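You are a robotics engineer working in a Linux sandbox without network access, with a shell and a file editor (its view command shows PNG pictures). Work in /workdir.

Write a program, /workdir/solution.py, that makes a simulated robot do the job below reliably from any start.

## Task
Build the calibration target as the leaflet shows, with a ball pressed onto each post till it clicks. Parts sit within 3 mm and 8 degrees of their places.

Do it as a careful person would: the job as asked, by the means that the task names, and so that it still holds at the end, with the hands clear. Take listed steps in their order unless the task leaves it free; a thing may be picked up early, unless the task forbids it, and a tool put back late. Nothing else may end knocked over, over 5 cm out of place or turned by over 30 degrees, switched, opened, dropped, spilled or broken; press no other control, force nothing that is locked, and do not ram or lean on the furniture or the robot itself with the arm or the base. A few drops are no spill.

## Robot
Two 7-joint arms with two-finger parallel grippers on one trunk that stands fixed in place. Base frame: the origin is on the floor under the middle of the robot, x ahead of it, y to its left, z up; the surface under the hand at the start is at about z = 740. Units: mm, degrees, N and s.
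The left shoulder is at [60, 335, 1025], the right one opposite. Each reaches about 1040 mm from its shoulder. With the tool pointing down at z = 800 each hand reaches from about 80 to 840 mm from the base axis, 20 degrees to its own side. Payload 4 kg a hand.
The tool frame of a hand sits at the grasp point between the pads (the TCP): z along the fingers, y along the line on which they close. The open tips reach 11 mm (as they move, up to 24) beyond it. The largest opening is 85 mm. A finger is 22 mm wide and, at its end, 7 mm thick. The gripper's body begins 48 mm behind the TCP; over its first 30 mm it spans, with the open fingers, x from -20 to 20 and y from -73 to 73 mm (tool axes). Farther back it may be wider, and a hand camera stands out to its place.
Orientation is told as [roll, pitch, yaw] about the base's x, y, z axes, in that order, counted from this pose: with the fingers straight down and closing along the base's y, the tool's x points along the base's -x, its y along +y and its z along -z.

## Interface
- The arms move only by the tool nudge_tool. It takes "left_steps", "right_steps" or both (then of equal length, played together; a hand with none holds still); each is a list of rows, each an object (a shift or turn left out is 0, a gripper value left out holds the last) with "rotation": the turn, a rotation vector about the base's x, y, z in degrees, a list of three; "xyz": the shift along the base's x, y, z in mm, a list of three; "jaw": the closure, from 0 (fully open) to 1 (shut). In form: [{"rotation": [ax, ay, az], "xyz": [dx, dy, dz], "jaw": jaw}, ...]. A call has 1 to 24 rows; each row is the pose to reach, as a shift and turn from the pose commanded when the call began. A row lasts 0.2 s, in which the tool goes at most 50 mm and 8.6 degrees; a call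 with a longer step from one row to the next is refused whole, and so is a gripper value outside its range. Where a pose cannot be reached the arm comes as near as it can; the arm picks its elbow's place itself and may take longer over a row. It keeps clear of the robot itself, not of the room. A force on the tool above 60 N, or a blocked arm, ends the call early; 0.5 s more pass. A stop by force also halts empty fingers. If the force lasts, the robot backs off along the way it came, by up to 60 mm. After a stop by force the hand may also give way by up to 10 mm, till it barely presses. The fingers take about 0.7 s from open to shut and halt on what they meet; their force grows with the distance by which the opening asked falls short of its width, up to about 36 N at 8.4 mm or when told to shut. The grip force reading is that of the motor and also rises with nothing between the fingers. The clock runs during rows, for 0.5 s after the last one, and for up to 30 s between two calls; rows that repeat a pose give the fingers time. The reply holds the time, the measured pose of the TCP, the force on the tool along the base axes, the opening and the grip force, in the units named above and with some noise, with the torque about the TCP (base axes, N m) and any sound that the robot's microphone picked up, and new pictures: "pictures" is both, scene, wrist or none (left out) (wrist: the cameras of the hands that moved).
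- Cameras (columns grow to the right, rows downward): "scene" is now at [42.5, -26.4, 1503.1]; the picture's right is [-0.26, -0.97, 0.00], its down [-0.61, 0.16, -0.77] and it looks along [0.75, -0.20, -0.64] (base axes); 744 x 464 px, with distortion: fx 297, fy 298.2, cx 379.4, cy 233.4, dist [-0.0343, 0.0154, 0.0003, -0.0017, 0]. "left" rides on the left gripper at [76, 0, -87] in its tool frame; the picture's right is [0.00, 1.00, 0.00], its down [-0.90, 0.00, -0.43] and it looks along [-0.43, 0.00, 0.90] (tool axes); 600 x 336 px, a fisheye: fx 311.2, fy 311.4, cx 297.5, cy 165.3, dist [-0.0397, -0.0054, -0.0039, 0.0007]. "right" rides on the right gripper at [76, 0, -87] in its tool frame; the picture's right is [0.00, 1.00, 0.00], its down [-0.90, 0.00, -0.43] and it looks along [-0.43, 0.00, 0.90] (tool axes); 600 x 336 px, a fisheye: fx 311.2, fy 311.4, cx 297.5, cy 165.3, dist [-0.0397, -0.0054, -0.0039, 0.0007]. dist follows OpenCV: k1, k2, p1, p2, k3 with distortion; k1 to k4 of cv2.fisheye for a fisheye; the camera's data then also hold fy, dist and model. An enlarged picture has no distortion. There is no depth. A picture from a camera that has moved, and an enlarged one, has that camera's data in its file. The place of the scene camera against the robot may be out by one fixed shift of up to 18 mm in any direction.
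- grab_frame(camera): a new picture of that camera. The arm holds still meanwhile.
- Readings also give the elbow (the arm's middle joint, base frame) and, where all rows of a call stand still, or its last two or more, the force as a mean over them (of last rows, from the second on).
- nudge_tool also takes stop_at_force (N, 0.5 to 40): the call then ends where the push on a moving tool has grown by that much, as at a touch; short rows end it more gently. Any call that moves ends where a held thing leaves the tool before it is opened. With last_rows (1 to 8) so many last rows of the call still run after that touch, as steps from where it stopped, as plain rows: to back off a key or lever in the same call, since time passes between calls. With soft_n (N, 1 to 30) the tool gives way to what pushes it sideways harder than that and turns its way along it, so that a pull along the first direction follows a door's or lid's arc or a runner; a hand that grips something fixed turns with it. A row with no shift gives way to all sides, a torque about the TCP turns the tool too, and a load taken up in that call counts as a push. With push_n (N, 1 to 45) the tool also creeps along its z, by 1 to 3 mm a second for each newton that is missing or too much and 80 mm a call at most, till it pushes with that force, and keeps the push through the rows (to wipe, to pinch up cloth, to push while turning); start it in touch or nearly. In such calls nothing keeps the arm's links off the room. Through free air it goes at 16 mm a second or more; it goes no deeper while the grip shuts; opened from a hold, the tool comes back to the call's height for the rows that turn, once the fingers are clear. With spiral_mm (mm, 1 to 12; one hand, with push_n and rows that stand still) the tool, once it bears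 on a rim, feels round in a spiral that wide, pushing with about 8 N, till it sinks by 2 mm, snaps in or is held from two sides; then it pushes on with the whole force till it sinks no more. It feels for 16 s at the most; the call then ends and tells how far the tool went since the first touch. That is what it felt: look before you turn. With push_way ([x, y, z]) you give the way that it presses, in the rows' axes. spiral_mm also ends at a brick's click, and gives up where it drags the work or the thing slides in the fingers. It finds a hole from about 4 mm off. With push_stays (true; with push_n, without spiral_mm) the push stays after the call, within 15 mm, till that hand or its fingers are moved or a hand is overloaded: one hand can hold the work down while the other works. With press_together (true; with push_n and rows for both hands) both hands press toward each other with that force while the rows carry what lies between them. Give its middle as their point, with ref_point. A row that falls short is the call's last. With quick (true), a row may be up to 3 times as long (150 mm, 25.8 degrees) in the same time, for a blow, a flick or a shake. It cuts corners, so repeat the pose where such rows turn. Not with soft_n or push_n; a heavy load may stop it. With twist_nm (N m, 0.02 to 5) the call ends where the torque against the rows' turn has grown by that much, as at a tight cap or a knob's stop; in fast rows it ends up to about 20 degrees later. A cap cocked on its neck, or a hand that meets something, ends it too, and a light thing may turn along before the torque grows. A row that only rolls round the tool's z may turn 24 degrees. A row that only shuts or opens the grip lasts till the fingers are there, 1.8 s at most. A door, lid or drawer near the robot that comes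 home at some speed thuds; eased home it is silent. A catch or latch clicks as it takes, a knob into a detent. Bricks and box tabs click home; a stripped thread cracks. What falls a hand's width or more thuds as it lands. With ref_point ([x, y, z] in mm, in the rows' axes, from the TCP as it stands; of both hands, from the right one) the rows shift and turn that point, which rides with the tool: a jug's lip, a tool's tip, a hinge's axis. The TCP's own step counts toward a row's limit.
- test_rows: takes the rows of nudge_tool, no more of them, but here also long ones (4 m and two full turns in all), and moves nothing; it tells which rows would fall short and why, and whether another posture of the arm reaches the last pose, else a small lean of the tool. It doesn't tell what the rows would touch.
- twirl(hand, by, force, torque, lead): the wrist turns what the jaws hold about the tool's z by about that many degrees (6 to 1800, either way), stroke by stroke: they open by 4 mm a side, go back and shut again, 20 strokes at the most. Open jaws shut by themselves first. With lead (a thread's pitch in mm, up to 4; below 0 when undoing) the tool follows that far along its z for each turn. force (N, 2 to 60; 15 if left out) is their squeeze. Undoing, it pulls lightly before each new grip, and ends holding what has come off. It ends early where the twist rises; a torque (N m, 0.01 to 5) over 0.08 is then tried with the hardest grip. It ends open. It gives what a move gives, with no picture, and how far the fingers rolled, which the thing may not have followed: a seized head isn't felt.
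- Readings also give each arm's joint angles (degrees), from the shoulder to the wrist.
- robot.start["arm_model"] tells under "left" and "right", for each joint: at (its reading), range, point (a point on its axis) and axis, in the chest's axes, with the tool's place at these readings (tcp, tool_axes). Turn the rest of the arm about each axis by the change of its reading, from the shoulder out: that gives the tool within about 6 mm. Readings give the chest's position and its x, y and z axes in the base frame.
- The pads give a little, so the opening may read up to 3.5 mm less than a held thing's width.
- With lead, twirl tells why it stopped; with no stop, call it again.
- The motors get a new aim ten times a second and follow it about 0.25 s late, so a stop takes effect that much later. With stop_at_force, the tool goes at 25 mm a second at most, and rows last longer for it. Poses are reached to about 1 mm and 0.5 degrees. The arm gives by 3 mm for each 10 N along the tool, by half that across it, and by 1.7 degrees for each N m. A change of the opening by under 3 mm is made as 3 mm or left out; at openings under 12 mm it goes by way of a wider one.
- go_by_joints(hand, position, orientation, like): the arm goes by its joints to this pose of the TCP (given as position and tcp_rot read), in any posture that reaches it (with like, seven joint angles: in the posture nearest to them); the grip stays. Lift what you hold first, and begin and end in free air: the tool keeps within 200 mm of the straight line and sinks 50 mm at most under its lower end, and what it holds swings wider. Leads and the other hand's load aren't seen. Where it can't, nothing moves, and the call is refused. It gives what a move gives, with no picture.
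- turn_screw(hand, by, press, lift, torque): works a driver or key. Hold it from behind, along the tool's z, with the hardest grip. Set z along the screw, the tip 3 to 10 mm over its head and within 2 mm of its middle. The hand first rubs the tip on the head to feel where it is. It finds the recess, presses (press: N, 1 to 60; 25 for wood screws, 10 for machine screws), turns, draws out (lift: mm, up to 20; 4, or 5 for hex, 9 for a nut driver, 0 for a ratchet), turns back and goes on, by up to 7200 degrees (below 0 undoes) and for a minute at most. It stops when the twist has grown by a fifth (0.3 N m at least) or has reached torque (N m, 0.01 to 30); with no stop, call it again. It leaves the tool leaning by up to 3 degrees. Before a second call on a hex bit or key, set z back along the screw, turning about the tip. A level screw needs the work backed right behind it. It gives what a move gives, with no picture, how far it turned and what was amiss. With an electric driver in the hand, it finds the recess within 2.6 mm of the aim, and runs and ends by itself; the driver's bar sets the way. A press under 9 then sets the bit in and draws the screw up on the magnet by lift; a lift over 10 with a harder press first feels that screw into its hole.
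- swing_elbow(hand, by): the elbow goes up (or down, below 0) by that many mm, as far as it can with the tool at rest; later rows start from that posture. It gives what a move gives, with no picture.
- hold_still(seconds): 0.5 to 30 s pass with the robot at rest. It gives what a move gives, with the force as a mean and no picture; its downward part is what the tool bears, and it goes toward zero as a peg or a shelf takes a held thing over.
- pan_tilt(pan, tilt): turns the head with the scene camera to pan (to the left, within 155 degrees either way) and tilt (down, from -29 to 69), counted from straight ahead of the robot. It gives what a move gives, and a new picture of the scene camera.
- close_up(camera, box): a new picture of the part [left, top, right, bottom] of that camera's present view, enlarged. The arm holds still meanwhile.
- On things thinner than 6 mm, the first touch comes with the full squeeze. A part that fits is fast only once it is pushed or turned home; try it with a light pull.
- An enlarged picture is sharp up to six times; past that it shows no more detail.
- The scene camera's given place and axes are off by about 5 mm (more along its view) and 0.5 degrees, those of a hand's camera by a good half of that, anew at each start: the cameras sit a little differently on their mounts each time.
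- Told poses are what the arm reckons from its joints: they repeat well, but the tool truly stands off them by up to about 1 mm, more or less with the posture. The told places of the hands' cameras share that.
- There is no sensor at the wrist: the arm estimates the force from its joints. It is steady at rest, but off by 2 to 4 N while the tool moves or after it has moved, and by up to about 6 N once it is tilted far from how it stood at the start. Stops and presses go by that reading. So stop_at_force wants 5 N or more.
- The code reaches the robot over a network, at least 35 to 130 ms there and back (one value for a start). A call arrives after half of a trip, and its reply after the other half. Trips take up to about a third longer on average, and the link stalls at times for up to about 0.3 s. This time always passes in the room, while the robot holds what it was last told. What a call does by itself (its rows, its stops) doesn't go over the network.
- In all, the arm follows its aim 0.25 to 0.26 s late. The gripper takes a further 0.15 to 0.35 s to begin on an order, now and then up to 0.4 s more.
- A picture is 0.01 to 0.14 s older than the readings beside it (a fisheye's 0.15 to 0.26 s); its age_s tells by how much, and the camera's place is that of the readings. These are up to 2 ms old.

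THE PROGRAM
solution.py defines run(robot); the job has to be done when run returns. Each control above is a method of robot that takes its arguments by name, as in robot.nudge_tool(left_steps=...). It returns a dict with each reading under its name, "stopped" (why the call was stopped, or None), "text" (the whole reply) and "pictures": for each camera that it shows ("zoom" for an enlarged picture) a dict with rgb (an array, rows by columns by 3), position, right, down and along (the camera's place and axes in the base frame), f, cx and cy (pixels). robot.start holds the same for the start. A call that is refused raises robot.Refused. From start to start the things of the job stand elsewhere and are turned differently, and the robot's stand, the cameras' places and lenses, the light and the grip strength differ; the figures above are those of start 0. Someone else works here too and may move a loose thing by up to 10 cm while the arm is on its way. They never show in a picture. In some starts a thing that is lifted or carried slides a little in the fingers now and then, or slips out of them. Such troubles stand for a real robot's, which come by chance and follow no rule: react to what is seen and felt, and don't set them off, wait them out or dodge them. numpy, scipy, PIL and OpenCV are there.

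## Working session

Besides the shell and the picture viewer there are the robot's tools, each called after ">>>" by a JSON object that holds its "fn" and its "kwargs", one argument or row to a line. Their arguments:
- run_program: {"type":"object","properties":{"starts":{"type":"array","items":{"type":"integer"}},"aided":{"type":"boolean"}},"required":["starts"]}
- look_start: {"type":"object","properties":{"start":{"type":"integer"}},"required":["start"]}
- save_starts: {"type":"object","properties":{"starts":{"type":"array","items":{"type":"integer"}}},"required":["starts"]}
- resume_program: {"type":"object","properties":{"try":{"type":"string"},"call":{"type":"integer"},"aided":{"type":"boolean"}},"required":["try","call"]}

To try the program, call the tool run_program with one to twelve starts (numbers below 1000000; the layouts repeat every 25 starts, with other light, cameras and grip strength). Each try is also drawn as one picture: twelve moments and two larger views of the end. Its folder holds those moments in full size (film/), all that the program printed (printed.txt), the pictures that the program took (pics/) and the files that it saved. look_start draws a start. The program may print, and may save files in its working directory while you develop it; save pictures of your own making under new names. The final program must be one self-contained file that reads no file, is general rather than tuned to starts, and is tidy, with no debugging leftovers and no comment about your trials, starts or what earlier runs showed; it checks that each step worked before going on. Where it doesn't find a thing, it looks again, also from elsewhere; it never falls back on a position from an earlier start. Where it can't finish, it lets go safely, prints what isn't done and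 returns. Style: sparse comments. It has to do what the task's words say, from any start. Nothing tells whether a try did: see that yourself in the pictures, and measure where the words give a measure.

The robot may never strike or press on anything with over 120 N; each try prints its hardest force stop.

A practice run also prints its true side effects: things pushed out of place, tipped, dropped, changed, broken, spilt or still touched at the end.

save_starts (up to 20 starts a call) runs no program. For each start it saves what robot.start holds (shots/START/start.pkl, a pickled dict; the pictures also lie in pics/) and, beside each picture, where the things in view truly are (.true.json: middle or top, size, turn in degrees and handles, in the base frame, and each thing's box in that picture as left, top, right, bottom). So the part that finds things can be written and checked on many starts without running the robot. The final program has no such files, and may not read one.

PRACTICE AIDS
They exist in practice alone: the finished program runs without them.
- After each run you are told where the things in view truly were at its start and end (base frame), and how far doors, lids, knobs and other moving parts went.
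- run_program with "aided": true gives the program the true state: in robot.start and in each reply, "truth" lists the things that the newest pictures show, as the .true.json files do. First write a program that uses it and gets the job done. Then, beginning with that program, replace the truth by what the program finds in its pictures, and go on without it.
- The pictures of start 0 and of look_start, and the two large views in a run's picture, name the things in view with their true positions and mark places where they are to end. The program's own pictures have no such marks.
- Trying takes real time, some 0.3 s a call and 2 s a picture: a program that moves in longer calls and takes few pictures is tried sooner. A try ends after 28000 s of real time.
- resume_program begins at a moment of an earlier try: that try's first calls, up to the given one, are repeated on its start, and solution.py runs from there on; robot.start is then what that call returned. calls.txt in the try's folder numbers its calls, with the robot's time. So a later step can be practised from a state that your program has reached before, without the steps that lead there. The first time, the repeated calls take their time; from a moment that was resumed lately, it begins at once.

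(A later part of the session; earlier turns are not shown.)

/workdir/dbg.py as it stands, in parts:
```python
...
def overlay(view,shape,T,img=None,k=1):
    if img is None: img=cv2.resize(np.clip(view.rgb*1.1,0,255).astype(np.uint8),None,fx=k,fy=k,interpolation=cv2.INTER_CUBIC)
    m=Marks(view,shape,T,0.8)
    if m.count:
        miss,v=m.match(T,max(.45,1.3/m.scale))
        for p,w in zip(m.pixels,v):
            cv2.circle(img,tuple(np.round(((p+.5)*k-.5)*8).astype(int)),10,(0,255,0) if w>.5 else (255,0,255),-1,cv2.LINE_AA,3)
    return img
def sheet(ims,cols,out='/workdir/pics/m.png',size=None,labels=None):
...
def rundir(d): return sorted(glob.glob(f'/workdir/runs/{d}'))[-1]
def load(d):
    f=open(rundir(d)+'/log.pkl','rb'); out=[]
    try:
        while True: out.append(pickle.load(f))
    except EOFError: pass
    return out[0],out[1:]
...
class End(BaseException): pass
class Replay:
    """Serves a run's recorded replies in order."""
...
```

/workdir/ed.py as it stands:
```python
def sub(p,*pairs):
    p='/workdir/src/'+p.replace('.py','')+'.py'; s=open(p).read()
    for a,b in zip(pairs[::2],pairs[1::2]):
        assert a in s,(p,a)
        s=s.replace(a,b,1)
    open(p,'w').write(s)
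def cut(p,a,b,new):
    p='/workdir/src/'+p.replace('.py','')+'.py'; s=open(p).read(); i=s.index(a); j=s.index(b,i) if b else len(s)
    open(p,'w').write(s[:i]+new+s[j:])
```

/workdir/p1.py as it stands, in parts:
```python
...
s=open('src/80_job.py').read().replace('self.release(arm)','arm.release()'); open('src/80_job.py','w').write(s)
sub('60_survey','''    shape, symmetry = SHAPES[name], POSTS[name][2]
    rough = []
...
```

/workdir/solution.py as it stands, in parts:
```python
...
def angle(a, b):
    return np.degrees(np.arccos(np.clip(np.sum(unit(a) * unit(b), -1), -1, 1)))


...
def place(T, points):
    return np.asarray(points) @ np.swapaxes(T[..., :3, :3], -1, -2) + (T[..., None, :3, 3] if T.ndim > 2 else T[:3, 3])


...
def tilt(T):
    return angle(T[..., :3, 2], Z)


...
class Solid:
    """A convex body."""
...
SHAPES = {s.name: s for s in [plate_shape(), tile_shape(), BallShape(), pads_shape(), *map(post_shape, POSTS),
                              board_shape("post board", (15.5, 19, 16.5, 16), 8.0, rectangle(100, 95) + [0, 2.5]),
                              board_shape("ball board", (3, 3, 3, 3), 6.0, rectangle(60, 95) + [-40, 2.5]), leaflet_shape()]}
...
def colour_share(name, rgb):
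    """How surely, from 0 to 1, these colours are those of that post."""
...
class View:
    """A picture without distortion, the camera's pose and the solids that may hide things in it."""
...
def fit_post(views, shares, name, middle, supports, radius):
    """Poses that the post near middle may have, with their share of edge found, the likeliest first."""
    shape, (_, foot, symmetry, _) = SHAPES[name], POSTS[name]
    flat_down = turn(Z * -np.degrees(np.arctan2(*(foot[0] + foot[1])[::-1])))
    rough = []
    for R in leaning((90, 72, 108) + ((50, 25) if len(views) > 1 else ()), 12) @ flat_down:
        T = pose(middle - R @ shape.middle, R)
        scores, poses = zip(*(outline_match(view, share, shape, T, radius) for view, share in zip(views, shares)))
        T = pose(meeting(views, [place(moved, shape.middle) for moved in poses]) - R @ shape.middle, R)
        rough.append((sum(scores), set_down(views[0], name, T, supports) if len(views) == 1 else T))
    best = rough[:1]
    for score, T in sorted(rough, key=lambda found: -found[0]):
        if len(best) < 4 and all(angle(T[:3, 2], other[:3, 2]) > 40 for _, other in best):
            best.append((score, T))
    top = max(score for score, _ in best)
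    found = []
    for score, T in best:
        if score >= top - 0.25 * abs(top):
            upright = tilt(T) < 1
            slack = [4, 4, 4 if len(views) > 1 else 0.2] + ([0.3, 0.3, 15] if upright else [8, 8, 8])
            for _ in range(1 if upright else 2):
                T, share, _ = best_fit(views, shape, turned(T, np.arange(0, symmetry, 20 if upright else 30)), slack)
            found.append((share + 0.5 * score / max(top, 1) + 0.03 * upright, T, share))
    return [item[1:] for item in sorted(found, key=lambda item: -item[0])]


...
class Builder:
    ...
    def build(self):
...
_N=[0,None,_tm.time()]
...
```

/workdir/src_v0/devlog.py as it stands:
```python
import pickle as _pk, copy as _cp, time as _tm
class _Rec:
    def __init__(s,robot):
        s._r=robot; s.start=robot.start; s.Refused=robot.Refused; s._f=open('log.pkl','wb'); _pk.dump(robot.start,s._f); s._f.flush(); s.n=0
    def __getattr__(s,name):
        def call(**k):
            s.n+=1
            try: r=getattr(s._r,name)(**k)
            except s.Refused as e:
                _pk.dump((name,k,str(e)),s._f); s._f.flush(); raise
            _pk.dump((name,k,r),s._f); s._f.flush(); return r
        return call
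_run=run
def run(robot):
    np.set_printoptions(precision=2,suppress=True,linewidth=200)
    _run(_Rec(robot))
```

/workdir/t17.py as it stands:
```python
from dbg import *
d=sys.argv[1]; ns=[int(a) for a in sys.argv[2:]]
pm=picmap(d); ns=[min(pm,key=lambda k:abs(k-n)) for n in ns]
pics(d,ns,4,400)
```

>>> {"fn": "run_program", "kwargs": {
  "starts": [301,302,309,310,313,315,319,324]
}}

```text
start 301: the program ran to its end; ended at 1641 s after 1050 calls; force stops 0; side effects: none; picture: runs/032_start301/film.png
truly, at the start (base frame, mm): socket plate middle [617.0, 55.0, 751.0], turned -72.0 degrees; red post middle [600.0, 393.0, 770.0], turned -78.0 degrees; yellow post middle [787.0, 472.0, 748.0], turned 104.0 degrees; green post middle [593.0, 174.0, 754.0], turned -153.0 degrees; blue post middle [714.0, 315.0, 794.0], turned -78.0 degrees; chequered tile middle [767.0, -273.0, 758.0], turned 152.0 degrees; white gauge ball middle [494.0, -112.0, 753.0], turned 152.0 degrees; white gauge ball middle [778.0, 6.0, 753.0], turned 5.0 degrees; white gauge ball middle [608.0, -306.0, 762.0], turned -159.0 degrees; white gauge ball middle [589.0, -230.0, 762.0], turned 113.0 degrees; ball board middle [676.0, -224.0, 747.0], turned -87.0 degrees; post board middle [654.0, 354.0, 748.0], turned -78.0 degrees
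truly, at the end (base frame, mm): socket plate middle [617.0, 55.0, 751.0], turned -72.0 degrees; red post middle [563.0, 103.0, 771.0], turned -71.0 degrees; yellow post middle [603.0, -15.0, 779.0], turned 49.0 degrees; green post middle [634.0, 128.0, 787.0], turned 48.0 degrees; blue post middle [671.0, 8.0, 795.0], turned -100.0 degrees; chequered tile middle [618.0, 55.0, 765.0], turned -72.0 degrees; white gauge ball middle [632.0, 125.0, 829.0], turned 171.0 degrees; white gauge ball middle [671.0, 8.0, 845.0], turned -164.0 degrees; white gauge ball middle [563.0, 103.0, 797.0], turned -125.0 degrees; white gauge ball middle [603.0, -15.0, 813.0], turned 131.0 degrees; green hose plug middle [406.0, 742.0, 756.0], turned 0.0 degrees; red hose plug middle [447.0, 742.0, 756.0], turned 0.0 degrees
Trying again: the tile part was dropped on purpose.
Trying again: the yellow part was dropped on purpose.
Trying again: the ball part was dropped on purpose.
Trying again: the ball part was dropped on purpose.
Trying again: the ball part was dropped on purpose.
Trying again: the ball part was dropped on purpose.
The calibration target is built.

start 302: the program ran to its end; ended at 1517 s after 969 calls; force stops 0; side effects: none; picture: runs/032_start302/film.png
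truly, at the start (base frame, mm): socket plate middle [622.0, -58.0, 751.0], turned -90.0 degrees; red post middle [577.0, 285.0, 770.0], turned -95.0 degrees; yellow post middle [723.0, 4.0, 769.0], turned 11.0 degrees; green post middle [633.0, 272.0, 786.0], turned -69.0 degrees; blue post middle [662.0, 176.0, 794.0], turned -95.0 degrees; chequered tile middle [499.0, -364.0, 755.0], turned -166.0 degrees; white gauge ball middle [586.0, -163.0, 753.0], turned -140.0 degrees; white gauge ball middle [728.0, -341.0, 762.0], turned 9.0 degrees; white gauge ball middle [526.0, -132.0, 753.0], turned -78.0 degrees; white gauge ball middle [724.0, -240.0, 762.0], turned -36.0 degrees; ball board middle [622.0, -326.0, 747.0], turned -91.0 degrees; post board middle [617.0, 231.0, 748.0], turned -95.0 degrees
truly, at the end (base frame, mm): socket plate middle [622.0, -58.0, 751.0], turned -90.0 degrees; red post middle [586.0, 4.0, 771.0], turned -90.0 degrees; yellow post middle [585.0, -120.0, 779.0], turned 30.0 degrees; green post middle [655.0, 6.0, 787.0], turned 150.0 degrees; blue post middle [657.0, -120.0, 795.0], turned -120.0 degrees; chequered tile middle [622.0, -58.0, 765.0], turned -90.0 degrees; white gauge ball middle [657.0, -120.0, 845.0], turned 101.0 degrees; white gauge ball middle [585.0, -120.0, 813.0], turned 38.0 degrees; white gauge ball middle [658.0, 4.0, 829.0], turned 158.0 degrees; white gauge ball middle [586.0, 4.0, 797.0], turned -7.0 degrees; green hose plug middle [356.0, 642.0, 756.0], turned 0.0 degrees; red hose plug middle [397.0, 642.0, 756.0], turned 0.0 degrees; hose board middle [330.0, 870.0, 744.0], turned -90.0 degrees
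Trying again: the green part was dropped on purpose.
Trying again: the green part was dropped on purpose.
Trying again: the green part was dropped on purpose.
Trying again: the red part was dropped on purpose.
Trying again: the ball part slipped out of the right hand.
Trying again: the ball part was dropped on purpose.
Trying again: the ball part was dropped on purpose.
The calibration target is built.

start 309: the program ran to its end; ended at 1161 s after 754 calls; force stops 0; side effects: none; picture: runs/032_start309/film.png
truly, at the start (base frame, mm): socket plate middle [654.0, 110.0, 751.0], turned -109.0 degrees; red post middle [623.0, 415.0, 770.0], turned -90.0 degrees; yellow post middle [493.0, 426.0, 769.0], turned 63.0 degrees; green post middle [796.0, 305.0, 750.0], turned 79.0 degrees; blue post middle [718.0, 315.0, 794.0], turned -90.0 degrees; chequered tile middle [686.0, -219.0, 758.0], turned -106.0 degrees; white gauge ball middle [828.0, -184.0, 753.0], turned 16.0 degrees; white gauge ball middle [493.0, -203.0, 753.0], turned 177.0 degrees; white gauge ball middle [517.0, 31.0, 753.0], turned 130.0 degrees; white gauge ball middle [688.0, -95.0, 762.0], turned 37.0 degrees; ball board middle [653.0, -152.0, 747.0], turned -91.0 degrees; post board middle [668.0, 365.0, 748.0], turned -90.0 degrees
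truly, at the end (base frame, mm): socket plate middle [654.0, 110.0, 751.0], turned -109.0 degrees; red post middle [640.0, 181.0, 771.0], turned -109.0 degrees; yellow post middle [600.0, 63.0, 779.0], turned 11.0 degrees; green post middle [708.0, 154.0, 787.0], turned -109.0 degrees; blue post middle [668.0, 40.0, 795.0], turned -116.0 degrees; chequered tile middle [654.0, 110.0, 765.0], turned -109.0 degrees; white gauge ball middle [668.0, 40.0, 845.0], turned 42.0 degrees; white gauge ball middle [640.0, 181.0, 797.0], turned -157.0 degrees; white gauge ball middle [600.0, 63.0, 813.0], turned 141.0 degrees; white gauge ball middle [709.0, 158.0, 829.0], turned 49.0 degrees; green hose plug middle [406.0, 792.0, 756.0], turned 0.0 degrees; red hose plug middle [447.0, 792.0, 756.0], turned 0.0 degrees
Trying again: the green part was dropped on purpose.
Trying again: the yellow part was dropped on purpose.
The calibration target is built.

start 310: the program ran to its end; ended at 1991 s after 1252 calls; force stops 0; side effects: none; picture: runs/032_start310/film.png
truly, at the start (base frame, mm): socket plate middle [662.0, 131.0, 751.0], turned -95.0 degrees; red post middle [611.0, 422.0, 770.0], turned -97.0 degrees; yellow post middle [775.0, 205.0, 769.0], turned -156.0 degrees; green post middle [718.0, 355.0, 786.0], turned 25.0 degrees; blue post middle [693.0, 311.0, 794.0], turned -97.0 degrees; chequered tile middle [583.0, -223.0, 758.0], turned 176.0 degrees; white gauge ball middle [740.0, -26.0, 753.0], turned 48.0 degrees; white gauge ball middle [760.0, -309.0, 762.0], turned 84.0 degrees; white gauge ball middle [653.0, -8.0, 753.0], turned 63.0 degrees; white gauge ball middle [644.0, -36.0, 753.0], turned 58.0 degrees; post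 board middle [649.0, 367.0, 748.0], turned -97.0 degrees; ball board middle [680.0, -203.0, 747.0], turned -89.0 degrees
truly, at the end (base frame, mm): socket plate middle [662.0, 131.0, 751.0], turned -95.0 degrees; red post middle [632.0, 196.0, 771.0], turned -95.0 degrees; yellow post middle [621.0, 73.0, 779.0], turned -155.0 degrees; green post middle [703.0, 187.0, 787.0], turned -95.0 degrees; blue post middle [692.0, 66.0, 795.0], turned -120.0 degrees; chequered tile middle [662.0, 132.0, 765.0], turned -95.0 degrees; white gauge ball middle [704.0, 190.0, 829.0], turned 57.0 degrees; white gauge ball middle [621.0, 73.0, 813.0], turned 124.0 degrees; white gauge ball middle [632.0, 196.0, 797.0], turned 89.0 degrees; white gauge ball middle [692.0, 66.0, 845.0], turned 3.0 degrees; green hose plug middle [406.0, 792.0, 756.0], turned 0.0 degrees; red hose plug middle [447.0, 792.0, 756.0], turned 0.0 degrees
Trying again: the green part was dropped on purpose.
Trying again: the green part was dropped on purpose.
Trying again: the red part slipped out of the left hand.
Trying again: the red part was dropped on purpose.
Trying again: the red part is not where it seemed.
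Trying again: the red part is not where it seemed.
Trying again: the red part has been moved.
Trying again: the red part has been moved.
Trying again: the red part is not where it seemed.
Trying again: the red part is not where it seemed.
Trying again: the red part has been moved.
Trying again: the ball part was dropped on purpose.
Trying again: the ball part was dropped on purpose.
Trying again: the ball part was dropped on purpose.
The calibration target is built.

start 313: the program ran to its end; ended at 1682 s after 1073 calls; force stops 0; side effects: none; picture: runs/032_start313/film.png
truly, at the start (base frame, mm): socket plate middle [623.0, 117.0, 751.0], turned -102.0 degrees; red post middle [550.0, 437.0, 770.0], turned -76.0 degrees; yellow post middle [469.0, 313.0, 748.0], turned 102.0 degrees; green post middle [652.0, 570.0, 745.0], turned 17.0 degrees; blue post middle [666.0, 363.0, 794.0], turned -76.0 degrees; chequered tile middle [608.0, -220.0, 758.0], turned 26.0 degrees; white gauge ball middle [468.0, 111.0, 753.0], turned -77.0 degrees; white gauge ball middle [742.0, -296.0, 753.0], turned -5.0 degrees; white gauge ball middle [542.0, -163.0, 762.0], turned 116.0 degrees; white gauge ball middle [800.0, -171.0, 753.0], turned 168.0 degrees; ball board middle [646.0, -151.0, 747.0], turned -92.0 degrees; post board middle [606.0, 400.0, 748.0], turned -76.0 degrees
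truly, at the end (base frame, mm): socket plate middle [623.0, 117.0, 751.0], turned -102.0 degrees; red post middle [601.0, 186.0, 771.0], turned -102.0 degrees; yellow post middle [575.0, 64.0, 779.0], turned 18.0 degrees; green post middle [675.0, 172.0, 787.0], turned 18.0 degrees; blue post middle [645.0, 49.0, 795.0], turned -88.0 degrees; chequered tile middle [623.0, 117.0, 765.0], turned -103.0 degrees; white gauge ball middle [575.0, 64.0, 813.0], turned -89.0 degrees; white gauge ball middle [601.0, 186.0, 797.0], turned 58.0 degrees; white gauge ball middle [672.0, 170.0, 829.0], turned 149.0 degrees; white gauge ball middle [645.0, 49.0, 845.0], turned 92.0 degrees; green hose plug middle [356.0, 792.0, 756.0], turned 0.0 degrees; red hose plug middle [397.0, 792.0, 756.0], turned 0.0 degrees
Trying again: the blue part was dropped on purpose.
Trying again: the green part was dropped on purpose.
Trying again: the green part was dropped on purpose.
Trying again: the green part was dropped on purpose.
Trying again: the green part was dropped on purpose.
Trying again: the green part was dropped on purpose.
The calibration target is built.

start 315: the program ran to its end; ended at 1874 s after 1193 calls; force stops 0; side effects: none; picture: runs/032_start315/film.png
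truly, at the start (base frame, mm): socket plate middle [573.0, -34.0, 751.0], turned -74.0 degrees; red post middle [550.0, 266.0, 770.0], turned -87.0 degrees; yellow post middle [714.0, 8.0, 769.0], turned -10.0 degrees; green post middle [439.0, 294.0, 750.0], turned -161.0 degrees; blue post middle [651.0, 172.0, 794.0], turned -87.0 degrees; chequered tile middle [666.0, -409.0, 758.0], turned 39.0 degrees; white gauge ball middle [524.0, -375.0, 762.0], turned 144.0 degrees; white gauge ball middle [732.0, -289.0, 753.0], turned -10.0 degrees; white gauge ball middle [486.0, -309.0, 762.0], turned -96.0 degrees; white gauge ball middle [596.0, -167.0, 753.0], turned 177.0 degrees; ball board middle [580.0, -330.0, 747.0], turned -91.0 degrees; post board middle [598.0, 219.0, 748.0], turned -87.0 degrees
truly, at the end (base frame, mm): socket plate middle [573.0, -34.0, 751.0], turned -74.0 degrees; red post middle [521.0, 15.0, 771.0], turned -164.0 degrees; yellow post middle [555.0, -104.0, 779.0], turned -14.0 degrees; green post middle [587.0, 36.0, 787.0], turned 166.0 degrees; blue post middle [624.0, -84.0, 795.0], turned -107.0 degrees; chequered tile middle [573.0, -34.0, 765.0], turned -74.0 degrees; white gauge ball middle [521.0, 15.0, 797.0], turned 174.0 degrees; white gauge ball middle [624.0, -84.0, 845.0], turned 170.0 degrees; white gauge ball middle [590.0, 36.0, 829.0], turned 170.0 degrees; white gauge ball middle [555.0, -104.0, 813.0], turned 178.0 degrees; green hose plug middle [356.0, 642.0, 756.0], turned 0.0 degrees; red hose plug middle [397.0, 642.0, 756.0], turned 0.0 degrees; hose board middle [330.0, 870.0, 744.0], turned -90.0 degrees
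Trying again: the green part was dropped on purpose.
Trying again: the red part was dropped on purpose.
Trying again: the red part was dropped on purpose.
Trying again: the red part was dropped on purpose.
Trying again: the ball part was dropped on purpose.
Trying again: the ball part was dropped on purpose.
The calibration target is built.

start 319: the program ran to its end; ended at 1372 s after 913 calls; force stops 0; side effects: none; picture: runs/032_start319/film.png
truly, at the start (base frame, mm): socket plate middle [650.0, 12.0, 751.0], turned -93.0 degrees; red post middle [607.0, 321.0, 770.0], turned -84.0 degrees; yellow post middle [938.0, 293.0, 769.0], turned 125.0 degrees; green post middle [671.0, 373.0, 786.0], turned -40.0 degrees; blue post middle [712.0, 232.0, 794.0], turned -84.0 degrees; chequered tile middle [617.0, -394.0, 758.0], turned -8.0 degrees; white gauge ball middle [704.0, -352.0, 762.0], turned 29.0 degrees; white gauge ball middle [542.0, -9.0, 753.0], turned -6.0 degrees; white gauge ball middle [506.0, 50.0, 753.0], turned 43.0 degrees; white gauge ball middle [760.0, -352.0, 762.0], turned 80.0 degrees; ball board middle [653.0, -291.0, 747.0], turned -77.0 degrees; post board middle [657.0, 276.0, 748.0], turned -84.0 degrees
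truly, at the end (base frame, mm): socket plate middle [629.0, -60.0, 751.0], turned -92.0 degrees; red post middle [595.0, 3.0, 771.0], turned -92.0 degrees; yellow post middle [591.0, -121.0, 779.0], turned 28.0 degrees; green post middle [667.0, -2.0, 787.0], turned -92.0 degrees; blue post middle [663.0, -123.0, 795.0], turned -106.0 degrees; chequered tile middle [629.0, -59.0, 765.0], turned -91.0 degrees; white gauge ball middle [591.0, -121.0, 813.0], turned 57.0 degrees; white gauge ball middle [667.0, 1.0, 829.0], turned -23.0 degrees; white gauge ball middle [595.0, 3.0, 797.0], turned 57.0 degrees; white gauge ball middle [663.0, -123.0, 845.0], turned 86.0 degrees; green hose plug middle [406.0, 692.0, 756.0], turned 0.0 degrees; red hose plug middle [447.0, 692.0, 756.0], turned 0.0 degrees
Trying again: the tile part was dropped on purpose.
Trying again: the blue part was dropped on purpose.
Trying again: the green part was dropped on purpose.
Trying again: the red part was dropped on purpose.
Trying again: the red part was dropped on purpose.
Trying again: the red part has been moved.
Trying again: the red part has been moved.
Trying again: the ball part was dropped on purpose.
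The calibration target is built.

start 324: the program ran to its end; ended at 867 s after 581 calls; force stops 0; side effects: none; picture: runs/032_start324/film.png
truly, at the start (base frame, mm): socket plate middle [630.0, 23.0, 751.0], turned -93.0 degrees; red post middle [623.0, 365.0, 770.0], turned -90.0 degrees; yellow post middle [678.0, 453.0, 769.0], turned -176.0 degrees; green post middle [640.0, 184.0, 777.0], turned -63.0 degrees; blue post middle [718.0, 265.0, 794.0], turned -90.0 degrees; chequered tile middle [555.0, -193.0, 754.0], turned -15.0 degrees; white gauge ball middle [756.0, -12.0, 753.0], turned 122.0 degrees; white gauge ball middle [553.0, -405.0, 753.0], turned 58.0 degrees; white gauge ball middle [716.0, -109.0, 762.0], turned -25.0 degrees; white gauge ball middle [501.0, -50.0, 753.0], turned 75.0 degrees; post board middle [668.0, 315.0, 748.0], turned -90.0 degrees; ball board middle [680.0, -218.0, 747.0], turned -90.0 degrees
truly, at the end (base frame, mm): socket plate middle [630.0, 23.0, 751.0], turned -93.0 degrees; red post middle [597.0, 86.0, 771.0], turned -93.0 degrees; yellow post middle [591.0, -38.0, 779.0], turned 147.0 degrees; green post middle [669.0, 79.0, 787.0], turned -93.0 degrees; blue post middle [662.0, -41.0, 795.0], turned -122.0 degrees; chequered tile middle [630.0, 23.0, 765.0], turned -93.0 degrees; white gauge ball middle [669.0, 83.0, 829.0], turned 134.0 degrees; white gauge ball middle [591.0, -38.0, 813.0], turned 70.0 degrees; white gauge ball middle [662.0, -41.0, 845.0], turned -13.0 degrees; white gauge ball middle [597.0, 86.0, 797.0], turned 86.0 degrees; green hose plug middle [406.0, 742.0, 756.0], turned 0.0 degrees; red hose plug middle [447.0, 742.0, 756.0], turned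 0.0 degrees
Trying again: the ball part was dropped on purpose.
Trying again: the ball part was dropped on purpose.
The calibration target is built.
```

```bash
cd /workdir; grep " plate \|====\|INJECT\|TROUBLE\|stays plate" runs/032_start319/notes.txt | cut -c1-140 | head -32; echo; grep "====\|INJECT\|TROUBLE\|inspect\|follow\|pick\|spot red\|drag" runs/032_start310/notes.txt | sed -n '/==== red 1/,/red ball/p' | cut -c1-190 | head -60
```

```text
24 plate 0.56 [651.5  11.9 762. ] yaw -93.3 tilt 0.0 [0.26, 0.56]
33 stays plate 0.57 [-0.2  0.   0. ]
33 ==== tile 1
59 plate 0.56 [-1.4  1.1  0.4] 0.2
59 INJECT drop tile [652.  12. 790.]
62 TROUBLE Trouble('the tile part was dropped on purpose') 
71 stays plate 0.11 [-2.7 -0.9 -0. ]
75 plate 0.48 [629.5 -57.7 762. ] yaw -91.6 tilt 0.0 [0.23, 0.48]
75 ==== tile 2
98 plate 0.6 [-0.9 -1.8  0.2] 0.0
103 plate 0.62 [-0.3 -0.1  0.2] -0.1
121 stays plate 0.53 [ 1.5 -0.8  0. ]
121 ==== blue 1
145 INJECT drop blue [685.  35. 829.]
148 TROUBLE Trouble('the blue part was dropped on purpose') 
156 stays plate 0.53 [ 1.5 -0.7  0. ]
156 ==== blue 2
184 plate 0.41 [1.3 1.1 0.5] -0.0
189 plate 0.48 [-0.1 -0.1  0.7] 0.2
208 stays plate 0.53 [-0.7 -1.7  0. ]
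208 ==== green 1
230 INJECT drop green [668. 245. 839.]
233 TROUBLE Trouble('the green part was dropped on purpose') 
241 stays plate 0.54 [-0.7 -1.7  0. ]
241 ==== green 2
266 plate 0.42 [-0.  -0.6 -0.5] -0.2
271 plate 0.55 [ 0.1 -0.1 -1.2] 0.0
289 stays plate 0.49 [ 0.6 -1.4  0. ]
289 ==== yellow 1
330 stays plate 0.49 [ 0.6 -1.4  0. ]
330 ==== yellow 2
362 plate 0.55 [ 0.7 -0.4  0.7] -0.1

348 ==== red 1
356 inspect red left 0.68 [610.  421.9 748.3] yaw -7.3 tilt 0.1 was [612.7 422.4 749. ] yaw -101.6 tilt 0.1 aim [[1.0, 4.0, 1.0], [2.0, -3.0, 1.0]]
356 pick red left 1.2 0/-151 0/-149 open 29.0 hold 11.0 goal [630.8 196.5 749.6] yaw -5.1 tilt 0.0
359 follow red 0.72 285 [ 0.3 -0.1 -0. ] 0.3
364 follow red 0.63 276 [ 0.4  0.2 -0.1] -0.1
371 TROUBLE Trouble('the red part slipped out of the left hand') 
379 spot red [(0.53, [613.0, 423.0, 770.0], 0), (0.39, [622.0, 429.0, 759.0], 92)]
379 ==== red 2
387 inspect red left 0.66 [610.8 422.4 748.3] yaw -5.9 tilt 0.1 was [613.4 422.6 749. ] yaw -96.8 tilt 0.1 aim [[1.0, 4.0, 1.0], [2.0, -3.0, 1.0]]
387 pick red left 1.1 0/29 0/30 open 29.0 hold 11.0 goal [630.8 196.5 749.6] yaw -5.1 tilt 0.0
392 follow red 0.85 284 [ 1.4  1.2 -0. ] 0.2
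397 follow red 0.81 277 [-0.3 -0.9 -0.1] 0.0
408 INJECT drop red [633. 197. 843.]
411 TROUBLE Trouble('the red part was dropped on purpose') 
419 spot red [(0.42, [634.0, 200.0, 772.0], 111), (0.35, [624.0, 195.0, 783.0], 0)]
419 ==== red 3
427 inspect red left 0.26 [628.3 198.6 757.7] yaw -4.4 tilt 0.0 was [617.2 189.4 780.1] yaw -70.0 tilt 111.5 aim [[-0.0, -0.0, -6.0], [-0.0, -0.0, -6.0]]
427 TROUBLE Trouble('the red part is not where it seemed') 
433 spot red [(0.17, [634.0, 200.0, 772.0], 111), (0.1, [625.0, 195.0, 783.0], 0)]
433 ==== red 4
441 inspect red left 0.25 [628.4 198.6 757.5] yaw -4.7 tilt 0.0 was [617.2 189.4 780. ] yaw -69.8 tilt 111.2 aim [[-0.0, -0.0, -6.0], [-0.0, -0.0, -6.0]]
441 TROUBLE Trouble('the red part is not where it seemed') 
447 spot red [(-0.09, [634.0, 200.0, 772.0], 111), (-0.14, [624.0, 195.0, 783.0], 0)]
447 ==== red 5
452 spot red [(-0.07, [635.0, 192.0, 772.0], 113), (-0.26, [622.0, 185.0, 776.0], 68)]
457 spot red [(-0.11, [632.0, 209.0, 772.0], 108), (-0.18, [633.0, 211.0, 776.0], 79)]
461 spot red []
464 spot red []
468 spot red [(0.51, [630.0, 199.0, 783.0], 0)]
476 inspect red left 0.35 [637.5 197.  766. ] yaw 85.3 tilt 99.8 was [629.7 198.9 762. ] yaw -94.7 tilt 0.1 aim [[17.0, 1.0, 21.0], [8.0, -5.0, 21.0]]
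476 drag red left 0/-120 [-75.   5.   0.]
479 follow red 0.3 212 [ 0.1 -0.9  0. ] -1.5
479 TROUBLE Trouble('the red part has been moved') 
487 spot red [(-0.07, [634.0, 200.0, 772.0], 110), (-0.16, [638.0, 192.0, 772.0], 104)]
487 ==== red 6
492 spot red [(-0.08, [635.0, 192.0, 772.0], 113), (-0.14, [639.0, 185.0, 772.0], 107)]
497 spot red [(-0.09, [631.0, 209.0, 772.0], 108), (-0.18, [633.0, 212.0, 776.0], 75)]
501 spot red []
504 spot red []
508 spot red [(0.49, [630.0, 199.0, 783.0], 0)]
516 inspect red left 0.35 [637.6 196.9 766. ] yaw 84.9 tilt 99.4 was [629.8 198.7 762. ] yaw -94.7 tilt 0.1 aim [[18.0, 1.0, 20.0], [8.0, -5.0, 20.0]]
516 drag red left 0/-120 [-75.   6.   0.]
519 follow red 0.31 212 [ 0.2 -1.   0. ] -1.3
519 TROUBLE Trouble('the red part has been moved') 
527 spot red [(-0.08, [634.0, 200.0, 772.0], 111), (-0.28, [624.0, 191.0, 776.0], 65)]
527 ==== red 7
532 spot red [(-0.07, [635.0, 192.0, 772.0], 114), (-0.13, [639.0, 185.0, 772.0], 107)]
537 spot red [(-0.1, [632.0, 209.0, 772.0], 107), (-0.16, [633.0, 211.0, 776.0], 78)]
541 spot red []
544 spot red []
548 spot red [(0.49, [630.0, 199.0, 783.0], 0)]
556 inspect red left 0.24 [629.1 198.3 757.1] yaw -7.0 tilt 0.0 was [630.1 198.6 762. ] yaw -96.4 tilt 0.0 aim [[5.0, 1.0, 5.0], [-4.0, -5.0, 5.0]]
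556 TROUBLE Trouble('the red part is not where it seemed') 
563 spot red [(-0.09, [634.0, 200.0, 772.0], 111), (-0.14, [624.0, 195.0, 783.0], 0)]
563 ==== red 8
568 spot red [(-0.06, [635.0, 192.0, 772.0], 114), (-0.14, [639.0, 185.0, 772.0], 106)]
573 spot red [(-0.09, [631.0, 209.0, 772.0], 107), (-0.17, [633.0, 212.0, 776.0], 78)]
577 spot red []
580 spot red []
584 spot red [(0.24, [630.0, 199.0, 783.0], 0)]
```

```bash
cd /workdir && grep "====\|INJECT\|TROUBLE\|inspect\|follow\|pick\|drag\|touch\|verify\|set down\|left \[" runs/032_start310/notes.txt | sed -n '/==== red 8/,/red ball/p' | cut -c1-170 | head -40; python3 t17.py 032_start310 423 427 468 479
```

```text
563 ==== red 8
592 inspect red left 0.24 [628.6 198.1 758.4] yaw -94.4 tilt 0.0 was [630.1 198.6 762. ] yaw -6.5 tilt 0.0 aim [[5.0, 1.0, 4.0], [-4.0, -5.0, 4.0]]
592 TROUBLE Trouble('the red part is not where it seemed') 
600 ==== red 9
632 inspect red left 0.32 [628.1 197.3 756.2] yaw -94.4 tilt 0.0 was [622.3 196.6 766.8] yaw -51.2 tilt 64.3 aim [[1.0, 3.0, -1.0], [2.0, -1.0, -1.0]]
632 pick red left 1.0 0/32 0/31 open 29.0 hold 11.0 goal [632.3 196.7 749.8] yaw -95.2 tilt 0.0
636 follow red 0.23 225 [1.4 1.3 0. ] 2.0
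636 TROUBLE Trouble('the red part has been moved') 
643 ==== red 10
675 inspect red left 0.31 [628.3 197.4 755.9] yaw -94.4 tilt 0.0 was [622.3 197.  767.2] yaw -52.7 tilt 65.6 aim [[0.0, 3.0, -1.0], [2.0, -1.0, -1.0]]
675 pick red left 1.0 0/29 0/28 open 29.0 hold 11.0 goal [632.3 196.7 749.8] yaw -95.2 tilt 0.0
680 follow red 0.24 223 [ 1.3  0.8 -0. ] 2.1
685 follow red 0.27 215 [-0.2  0.4 -0. ] 0.6
704    left [ 0.6 -0.6  0.1] [-3.4  0.8 10.6] []
704    left [ 0.6 -0.6  0.1] [-3.4  0.8 10.6] []
706    left [ 0.6 -0.6  0.1] [-3.4  0.8 10.5] []
712 verify 0.84 [0.6 0.3 0. ] yaw -0.1 tilt 0.0
719 ==== red ball 1
```

View /workdir/pics/m.png

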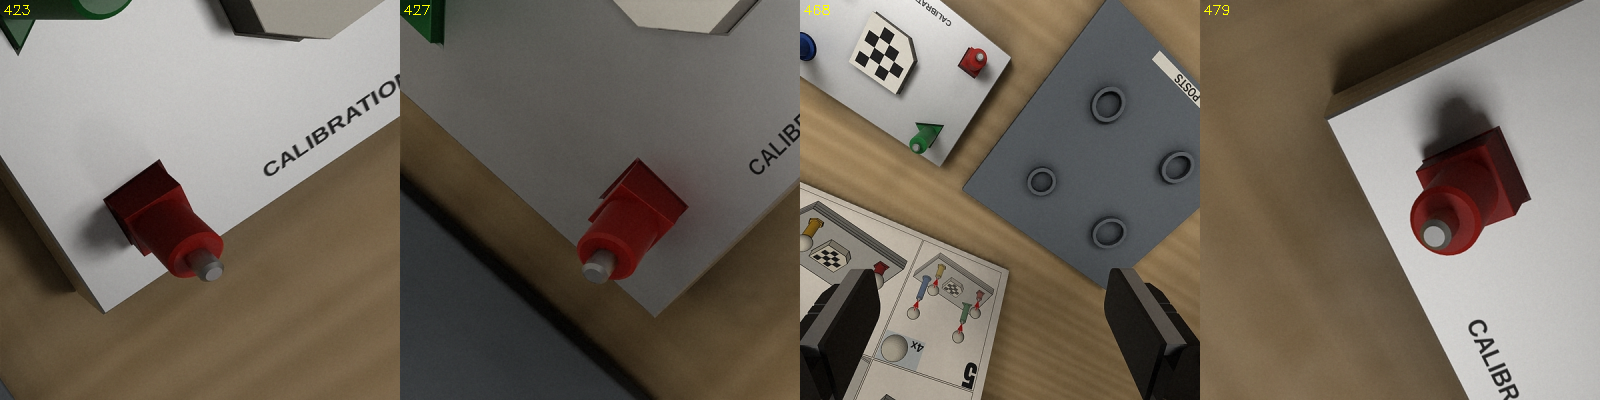

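```bash
cd /workdir && cat > t29.py <<'E'
# capture the two-view post inspections of runs
exec(open('dbg.py').read())
import io,contextlib
for d in sys.argv[1:]:
    g={}; exec(compile(open(rundir(d)+'/solution.py').read().split('_rng=[None]')[0]+'','s','exec'),g) if False else exec(compile(open(rundir(d)+'/solution.py').read(),'s','exec'),g)
    out=[]; old=g['fit_post']
    def fp(views,shares,name,middle,supports,radius):
        r=old(views,shares,name,middle,supports,radius)
        if len(views)>1: out.append(dict(n=_N[0],name=name,middle=middle,T=r[0][0],share=r[0][1],views=[dict(rgb=v.rgb.astype(np.float16),f=v.f,centre=v.centre,T=v.T,screens=[(s.points,T) for s,T in v.screens]) for v in views]))
        return r
    g['fit_post']=fp
    adv=g['Builder'].advance
    def a(self,seat):
        if 'ball' in seat: raise End()
        return adv(self,seat)
    g['Builder'].advance=a
    with contextlib.redirect_stdout(io.StringIO()):
        try: g['Builder'](g['Bench'](Replay(d))).build()
        except End: pass
    pickle.dump(out,open(rundir(d)+'/posts.pkl','wb')); print(d,len(out))
E
(python3 t29.py 032_start310 032_start319 032_start301 & python3 t29.py 032_start313 032_start315 032_start302; wait)
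cat > t30.py <<'E'
exec(open('dbg.py').read())
ims=[]
for d in sys.argv[1:]:
    for r in pickle.load(open(rundir(d)+'/posts.pkl','rb')):
        views=[]
        for q in r['views']:
            v=View(dict(rgb=q['rgb'],f=q['f'],cx=0,cy=0),q['T']); v.rgb=q['rgb'].astype(np.float32); v.centre=q['centre']; v.screens=[(Solid(p),T) for p,T in q['screens']]; views.append(v)
        t=time.time(); T,share=fit_post(views,[colour_share(r['name'],v.rgb) for v in views],r['name'],r['middle'],None,22)[0]
        m=SHAPES[r['name']].middle; off=np.linalg.norm(place(T,m)-place(r['T'],m)); an=angle(T[:3,2],r['T'][:3,2])
        if off>0.7 or an>1.5 or share<0.5:
            print(d,r['n'],r['name'],'old',round(r['share'],2),round(tilt(r['T']),1),'new',round(share,2),round(tilt(T),1),'off',round(off,1),round(time.time()-t,1))
            if share<0.5: ims+= [overlay(v,SHAPES[r['name']],T) for v in views]
if ims: sheet(ims[:12],6,size=300)
E
cat > /tmp/e.py <<'E'
exec(open('ed.py').read())
sub('60_survey','((50, 25) if len(views) > 1 else ())','((50, 25, 12, 130) if len(views) > 1 else ())',
'''    for score, T in sorted(rough, key=lambda found: -found[0]):
        if len(best) < 4 and all(angle(T[:3, 2], other[:3, 2]) > 40 for _, other in best):
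''','''    for score, T in sorted(rough[1:], key=lambda found: -found[0]):
        if len(best) < 4 and all(angle(T[:3, 2], other[:3, 2]) > 40 for _, other in best[1:]):
''')
E
python3 /tmp/e.py; python3 t30.py 032_start310 032_start319 032_start301 032_start313 032_start315 032_start302
```

```text
032_start313 14
032_start315 12
032_start302 9
032_start310 16
032_start319 11
032_start301 7
032_start310 427 red old 0.26 0.0 new 0.81 14.6 off 2.0 1.0
032_start310 441 red old 0.25 0.0 new 0.82 14.7 off 2.0 1.0
032_start310 476 red old 0.35 99.8 new 0.75 14.7 off 18.1 1.0
032_start310 516 red old 0.35 99.4 new 0.75 14.7 off 18.0 1.0
032_start310 556 red old 0.24 0.0 new 0.72 14.9 off 2.5 0.9
032_start310 592 red old 0.24 0.0 new 0.66 15.0 off 2.6 0.9
032_start310 632 red old 0.32 0.0 new 0.82 14.9 off 1.3 1.0
032_start310 675 red old 0.31 0.0 new 0.82 14.9 off 1.4 0.9
032_start319 464 red old 0.32 0.0 new 0.77 12.2 off 1.6 1.0
032_start319 483 red old 0.3 0.0 new 0.65 12.3 off 1.6 1.0
032_start319 502 red old 0.33 0.0 new 0.74 12.0 off 1.6 0.9
032_start302 396 red old 0.42 0.1 new 0.42 0.1 off 0.0 1.5
```

View /workdir/pics/m.png

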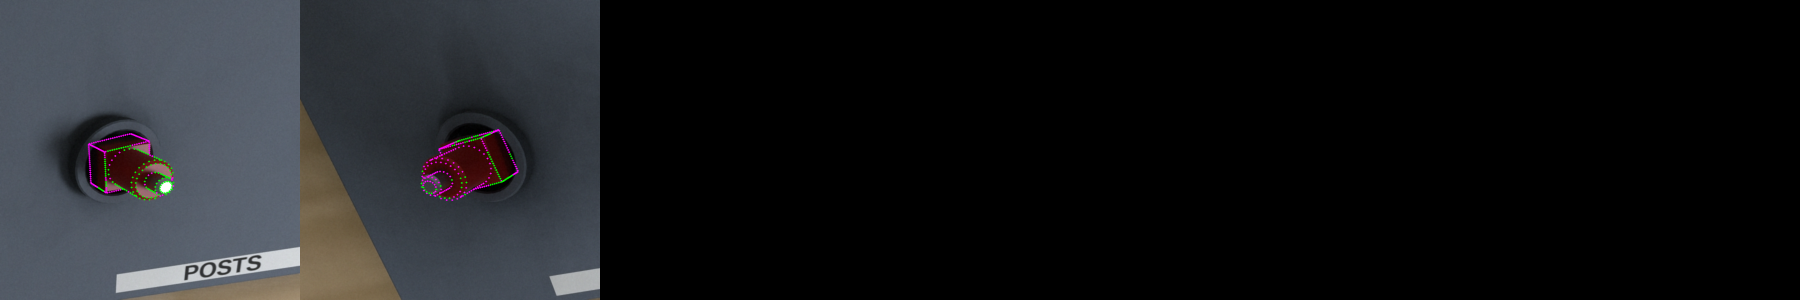

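```bash
cd /workdir && grep "====\|INJECT\|TROUBLE\|inspect\|follow\|pick\|drag\|touch\|verify\|set down\|left \[" runs/032_start302/notes.txt | sed -n '/==== yellow 1/,/red ball/p' | cut -c1-170 | head -40; echo; grep -h "inspect" runs/03[12]*/notes.txt runs/02[679]*/notes.txt | awk '$5<0.55 && $5>0' | cut -c1-100
```

```text
340 ==== yellow 1
348 inspect yellow right 0.62 [723.8   2.5 739.3] yaw -50.4 tilt 0.3 was [723.   4. 740.] yaw 15.2 tilt 0.1 aim [[2.0, -3.0, 1.0], [-2.0, 3.0, 1.0]]
348 pick yellow right 1.6 15/1 15/21 open 29.0 hold 10.0 goal [ 586.1 -120.8  750. ] yaw -30.5 tilt 0.0
351 follow yellow 0.81 320 [0.9 0.7 0. ] 1.6
356 follow yellow 0.72 182 [-0.2 -0.  -0. ] -0.1
374    left [ 0.6  0.2 -0.5] [-2.7 -1.6 10.8] []
374    left [ 0.6  0.2 -0.5] [-2.7 -1.6 10.8] []
376    left [ 0.6  0.2 -0.5] [-2.6 -1.5 10.5] []
382 verify 0.79 [ 0.1  0.4 -0. ] yaw 0.1 tilt 0.1
388 ==== red 1
396 inspect red left 0.42 [575.6 285.5 748.6] yaw -91.0 tilt 0.1 was [576.1 283.4 749. ] yaw -11.5 tilt 0.2 aim [[3.0, 3.0, 0.0], [1.0, -4.0, 0.0]]
396 pick red left 1.1 0/-129 0/-128 open 29.0 hold 11.0 goal [587.3   3.7 750.2] yaw -90.6 tilt 0.0
399 follow red 0.68 284 [ 0.3 -1.  -0. ] -4.3
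404 follow red 0.62 277 [ 0.3  0.3 -0. ] -0.3
410 INJECT drop red [578. 248. 803.]
413 TROUBLE Trouble('the red part was dropped on purpose') 
422 ==== red 2
430 inspect red left 0.61 [580.  249.9 748.6] yaw -15.0 tilt 0.1 was [579.  247.9 749. ] yaw -16.4 tilt 0.1 aim [[4.0, -1.0, 0.0], [-3.0, -3.0, 0.0]]
430 pick red left 1.2 0/-155 0/-141 open 29.0 hold 11.0 goal [587.3   3.7 750.2] yaw -0.6 tilt 0.0
433 follow red 0.75 285 [-1.1 -1.4 -0. ] -0.6
438 follow red 0.75 276 [ 0.3 -0.2 -0.1] -0.2
456    left [ 0.2 -0.  -0.2] [-3.8  3.3 11.1] []
456    left [ 0.2 -0.  -0.2] [-3.8  3.3 11.1] []
458    left [ 0.2 -0.1 -0.2] [-3.8  3.2 11.1] []
464 verify 0.82 [-0.8 -0.4  0. ] yaw 0.7 tilt 0.7
471 ==== red ball 1

238 inspect red left 0.47 [622.8 316.6 748.1] yaw -0.4 tilt 0.0 was [624.1 314.4 749. ] yaw -11.0 ti
257 inspect yellow left 0.5 [765.4 288.5 748.5] yaw -30.7 tilt 0.2 was [767.2 286.8 749. ] yaw 23.4 
305 inspect red left 0.48 [616.1 302.  747.5] yaw -86.2 tilt 0.0 was [618.1 300.2 749. ] yaw -106.2 
324 inspect red left 0.31 [450.1 205.3 735.6] yaw -15.3 tilt 60.1 was [453.2 196.6 751.6] yaw -41.8 
93 inspect blue left 0.53 [701.9 267.8 748.4] yaw 5.2 tilt 0.1 was [700.5 267.7 749. ] yaw -7.8 tilt
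240 inspect red left 0.54 [606.1 367.8 748.1] yaw -89.6 tilt 0.1 was [606.4 367.4 749. ] yaw -7.7 ti
191 inspect yellow left 0.51 [811.2 293.  747.8] yaw -16.5 tilt 0.1 was [810.4 294.3 749. ] yaw -15.
240 inspect red left 0.45 [670.2 353.7 748.3] yaw 4.7 tilt 0.1 was [671.7 354.1 749. ] yaw -100.5 ti
93 inspect blue left 0.47 [676.3 272.5 753. ] yaw 11.1 tilt 0.0 was [672.2 272.3 749. ] yaw -7.3 til
216 inspect yellow left 0.54 [545.5 210.3 748.3] yaw 15.8 tilt 0.1 was [542.9 210.2 749. ] yaw 15.2 
264 inspect red left 0.54 [577.6 370.1 748.4] yaw -88.4 tilt 0.1 was [573.9 368.2 749. ] yaw -97.2 t
94 inspect blue left 0.49 [669.7 115.  747. ] yaw -23.3 tilt 0.3 was [666.8 114.3 749. ] yaw -9.4 ti
242 inspect red left 0.52 [573.  216.6 748.1] yaw -0.3 tilt 0.2 was [572.5 214.6 749. ] yaw -27.3 ti
196 inspect green left 0.51 [580.6 209.9 745.2] yaw -150.0 tilt 75.2 was [580.  210.2 749.6] yaw -14
416 inspect red left 0.52 [598.  394.9 747.4] yaw -77.2 tilt 0.0 was [600.2 395.8 749. ] yaw -93.3 t
396 inspect red left 0.42 [575.6 285.5 748.6] yaw -91.0 tilt 0.1 was [576.1 283.4 749. ] yaw -11.5 t
102 inspect blue left 0.53 [717.8 314.6 748.1] yaw -6.7 tilt 0.2 was [717.6 315.  749. ] yaw -4.8 ti
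151 inspect green left 0.49 [788.7 268.1 746.9] yaw -11.0 tilt 89.7 was [778.6 265.  756.5] yaw 169.
466 inspect red left 0.51 [622.5 414.7 748.6] yaw -0.2 tilt 0.0 was [623.5 415.  749. ] yaw -7.6 til
427 inspect red left 0.26 [628.3 198.6 757.7] yaw -4.4 tilt 0.0 was [617.2 189.4 780.1] yaw -70.0 ti
441 inspect red left 0.25 [628.4 198.6 757.5] yaw -4.7 tilt 0.0 was [617.2 189.4 780. ] yaw -69.8 ti
476 inspect red left 0.35 [637.5 197.  766. ] yaw 85.3 tilt 99.8 was [629.7 198.9 762. ] yaw -94.7 t
516 inspect red left 0.35 [637.6 196.9 766. ] yaw 84.9 tilt 99.4 was [629.8 198.7 762. ] yaw -94.7 t
556 inspect red left 0.24 [629.1 198.3 757.1] yaw -7.0 tilt 0.0 was [630.1 198.6 762. ] yaw -96.4 ti
592 inspect red left 0.24 [628.6 198.1 758.4] yaw -94.4 tilt 0.0 was [630.1 198.6 762. ] yaw -6.5 ti
632 inspect red left 0.32 [628.1 197.3 756.2] yaw -94.4 tilt 0.0 was [622.3 196.6 766.8] yaw -51.2 t
675 inspect red left 0.31 [628.3 197.4 755.9] yaw -94.4 tilt 0.0 was [622.3 197.  767.2] yaw -52.7 t
274 inspect yellow left 0.51 [713.8   8.8 738.7] yaw -10.7 tilt 0.1 was [714.    9.2 740. ] yaw -7.1
464 inspect red left 0.32 [593.    2.3 755.8] yaw -1.1 tilt 0.0 was [580.6   4.8 781.5] yaw -99.9 ti
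483 inspect red left 0.3 [593.    2.6 756.2] yaw -91.3 tilt 0.0 was [580.5   4.7 781.5] yaw -100.0 t
502 inspect red left 0.33 [592.8   2.3 755.7] yaw -1.6 tilt 0.0 was [580.7   4.7 781.3] yaw -100.5 t
263 inspect yellow left 0.54 [766.1 288.1 748.7] yaw -31.0 tilt 0.2 was [766.  285.2 749. ] yaw 25.6
701 inspect yellow right 0.23 [558.3 -42.9 743. ] yaw -6.4 tilt 48.7 was [589.2 -28.1 773.7] yaw -49
94 inspect blue left 0.52 [675.9 228.6 748.6] yaw 6.1 tilt 0.0 was [673.5 231.6 749. ] yaw -9.8 tilt
177 inspect green left 0.49 [613.2 218.3 747.8] yaw 4.9 tilt 0.2 was [611.  221.9 749. ] yaw 5.2 til
227 inspect yellow left 0.44 [376.4 324.2 738.4] yaw -7.9 tilt 0.3 was [373.  325.2 740. ] yaw -9.4 
275 inspect red left 0.47 [576.8 325.5 748.2] yaw -87.7 tilt 0.1 was [574.3 327.2 749. ] yaw -103.0 
121 inspect blue left 0.54 [685.7 120.7 748.6] yaw 2.8 tilt 0.1 was [689.2 120.2 749. ] yaw -6.9 til
217 inspect yellow left 0.54 [649.8 259.  748.5] yaw 18.9 tilt 0.2 was [651.9 256.8 749. ] yaw 18.6 
266 inspect red left 0.54 [577.9 209.7 748.4] yaw -83.7 tilt 0.1 was [579.7 208.4 749. ] yaw -27.5 t
374 inspect yellow left 0.54 [493.2 425.9 738.6] yaw 3.5 tilt 0.2 was [493.1 427.2 740. ] yaw 1.4 ti
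300 inspect yellow left 0.51 [766.2 287.9 748.6] yaw -30.9 tilt 0.4 was [767.3 285.5 749. ] yaw -34.
333 inspect yellow left 0.49 [749.6 254.7 747.9] yaw -39.3 tilt 0.2 was [751.3 252.2 749. ] yaw 18.2
151 inspect green left 0.48 [494.4 393.4 740.3] yaw -25.1 tilt 0.1 was [496.3 392.5 740. ] yaw -25.5
311 inspect yellow left 0.44 [762.5 317.4 748.8] yaw -39.1 tilt 0.1 was [764.9 316.1 749. ] yaw 19.8
344 inspect yellow left 0.51 [739.5 288.  748.5] yaw -51.8 tilt 0.1 was [741.5 286.7 749. ] yaw 7.6 
392 inspect red left 0.45 [621.1 415.8 748.8] yaw -90.1 tilt 0.2 was [622.7 414.4 749. ] yaw -90.9 t
396 inspect green right 0.47 [414.7 -31.6 746.4] yaw -147.7 tilt 89.8 was [418.6 -30.  746.9] yaw -1
590 inspect green right 0.53 [439.2 -57.7 739.1] yaw 15.2 tilt 0.0 was [441.9 -57.4 740. ] yaw 14.9 
299 inspect yellow left 0.5 [693.6 330.  739.7] yaw -18.2 tilt 0.1 was [693.3 327.7 740. ] yaw -25.5
348 inspect red left 0.53 [615.2 200.  747.1] yaw 5.1 tilt 0.1 was [615.1 198.8 749. ] yaw -28.2 til
132 inspect blue left 0.49 [682.4  76.5 750.7] yaw -111.5 tilt 92.6 was [682.4  77.4 751.7] yaw -114
354 inspect yellow right 0.49 [564.3 -69.9 749.7] yaw 21.7 tilt 0.1 was [547.  -63.8 787.1] yaw -132
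92 inspect blue left 0.51 [678.  192.  748.5] yaw -7.8 tilt 0.1 was [676.9 192.1 749. ] yaw -13.7 ti
142 inspect green left 0.52 [475.8  62.8 739.8] yaw -5.3 tilt 0.1 was [475.4  63.4 740. ] yaw -4.7 t
192 inspect yellow left 0.51 [677.6 242.4 747. ] yaw 29.0 tilt 0.1 was [677.5 240.7 749. ] yaw -33.1
241 inspect red left 0.54 [581.1 293.2 747.8] yaw -89.8 tilt 0.1 was [581.4 290.6 749. ] yaw -16.9 t
362 inspect red left 0.53 [425.   96.3 747.4] yaw -13.7 tilt 92.8 was [424.3  95.  751.3] yaw -13.3 
596 inspect red left 0.54 [408.5 241.1 737.5] yaw -29.2 tilt 0.1 was [409.  239.1 740. ] yaw -29.6 t
188 inspect yellow left 0.53 [504.  142.4 748.1] yaw -6.1 tilt 0.1 was [504.4 141.3 749. ] yaw -5.1 
238 inspect red left 0.53 [548.7 251.1 748.1] yaw -84.2 tilt 0.1 was [550.1 249.3 749. ] yaw -81.7 t
```

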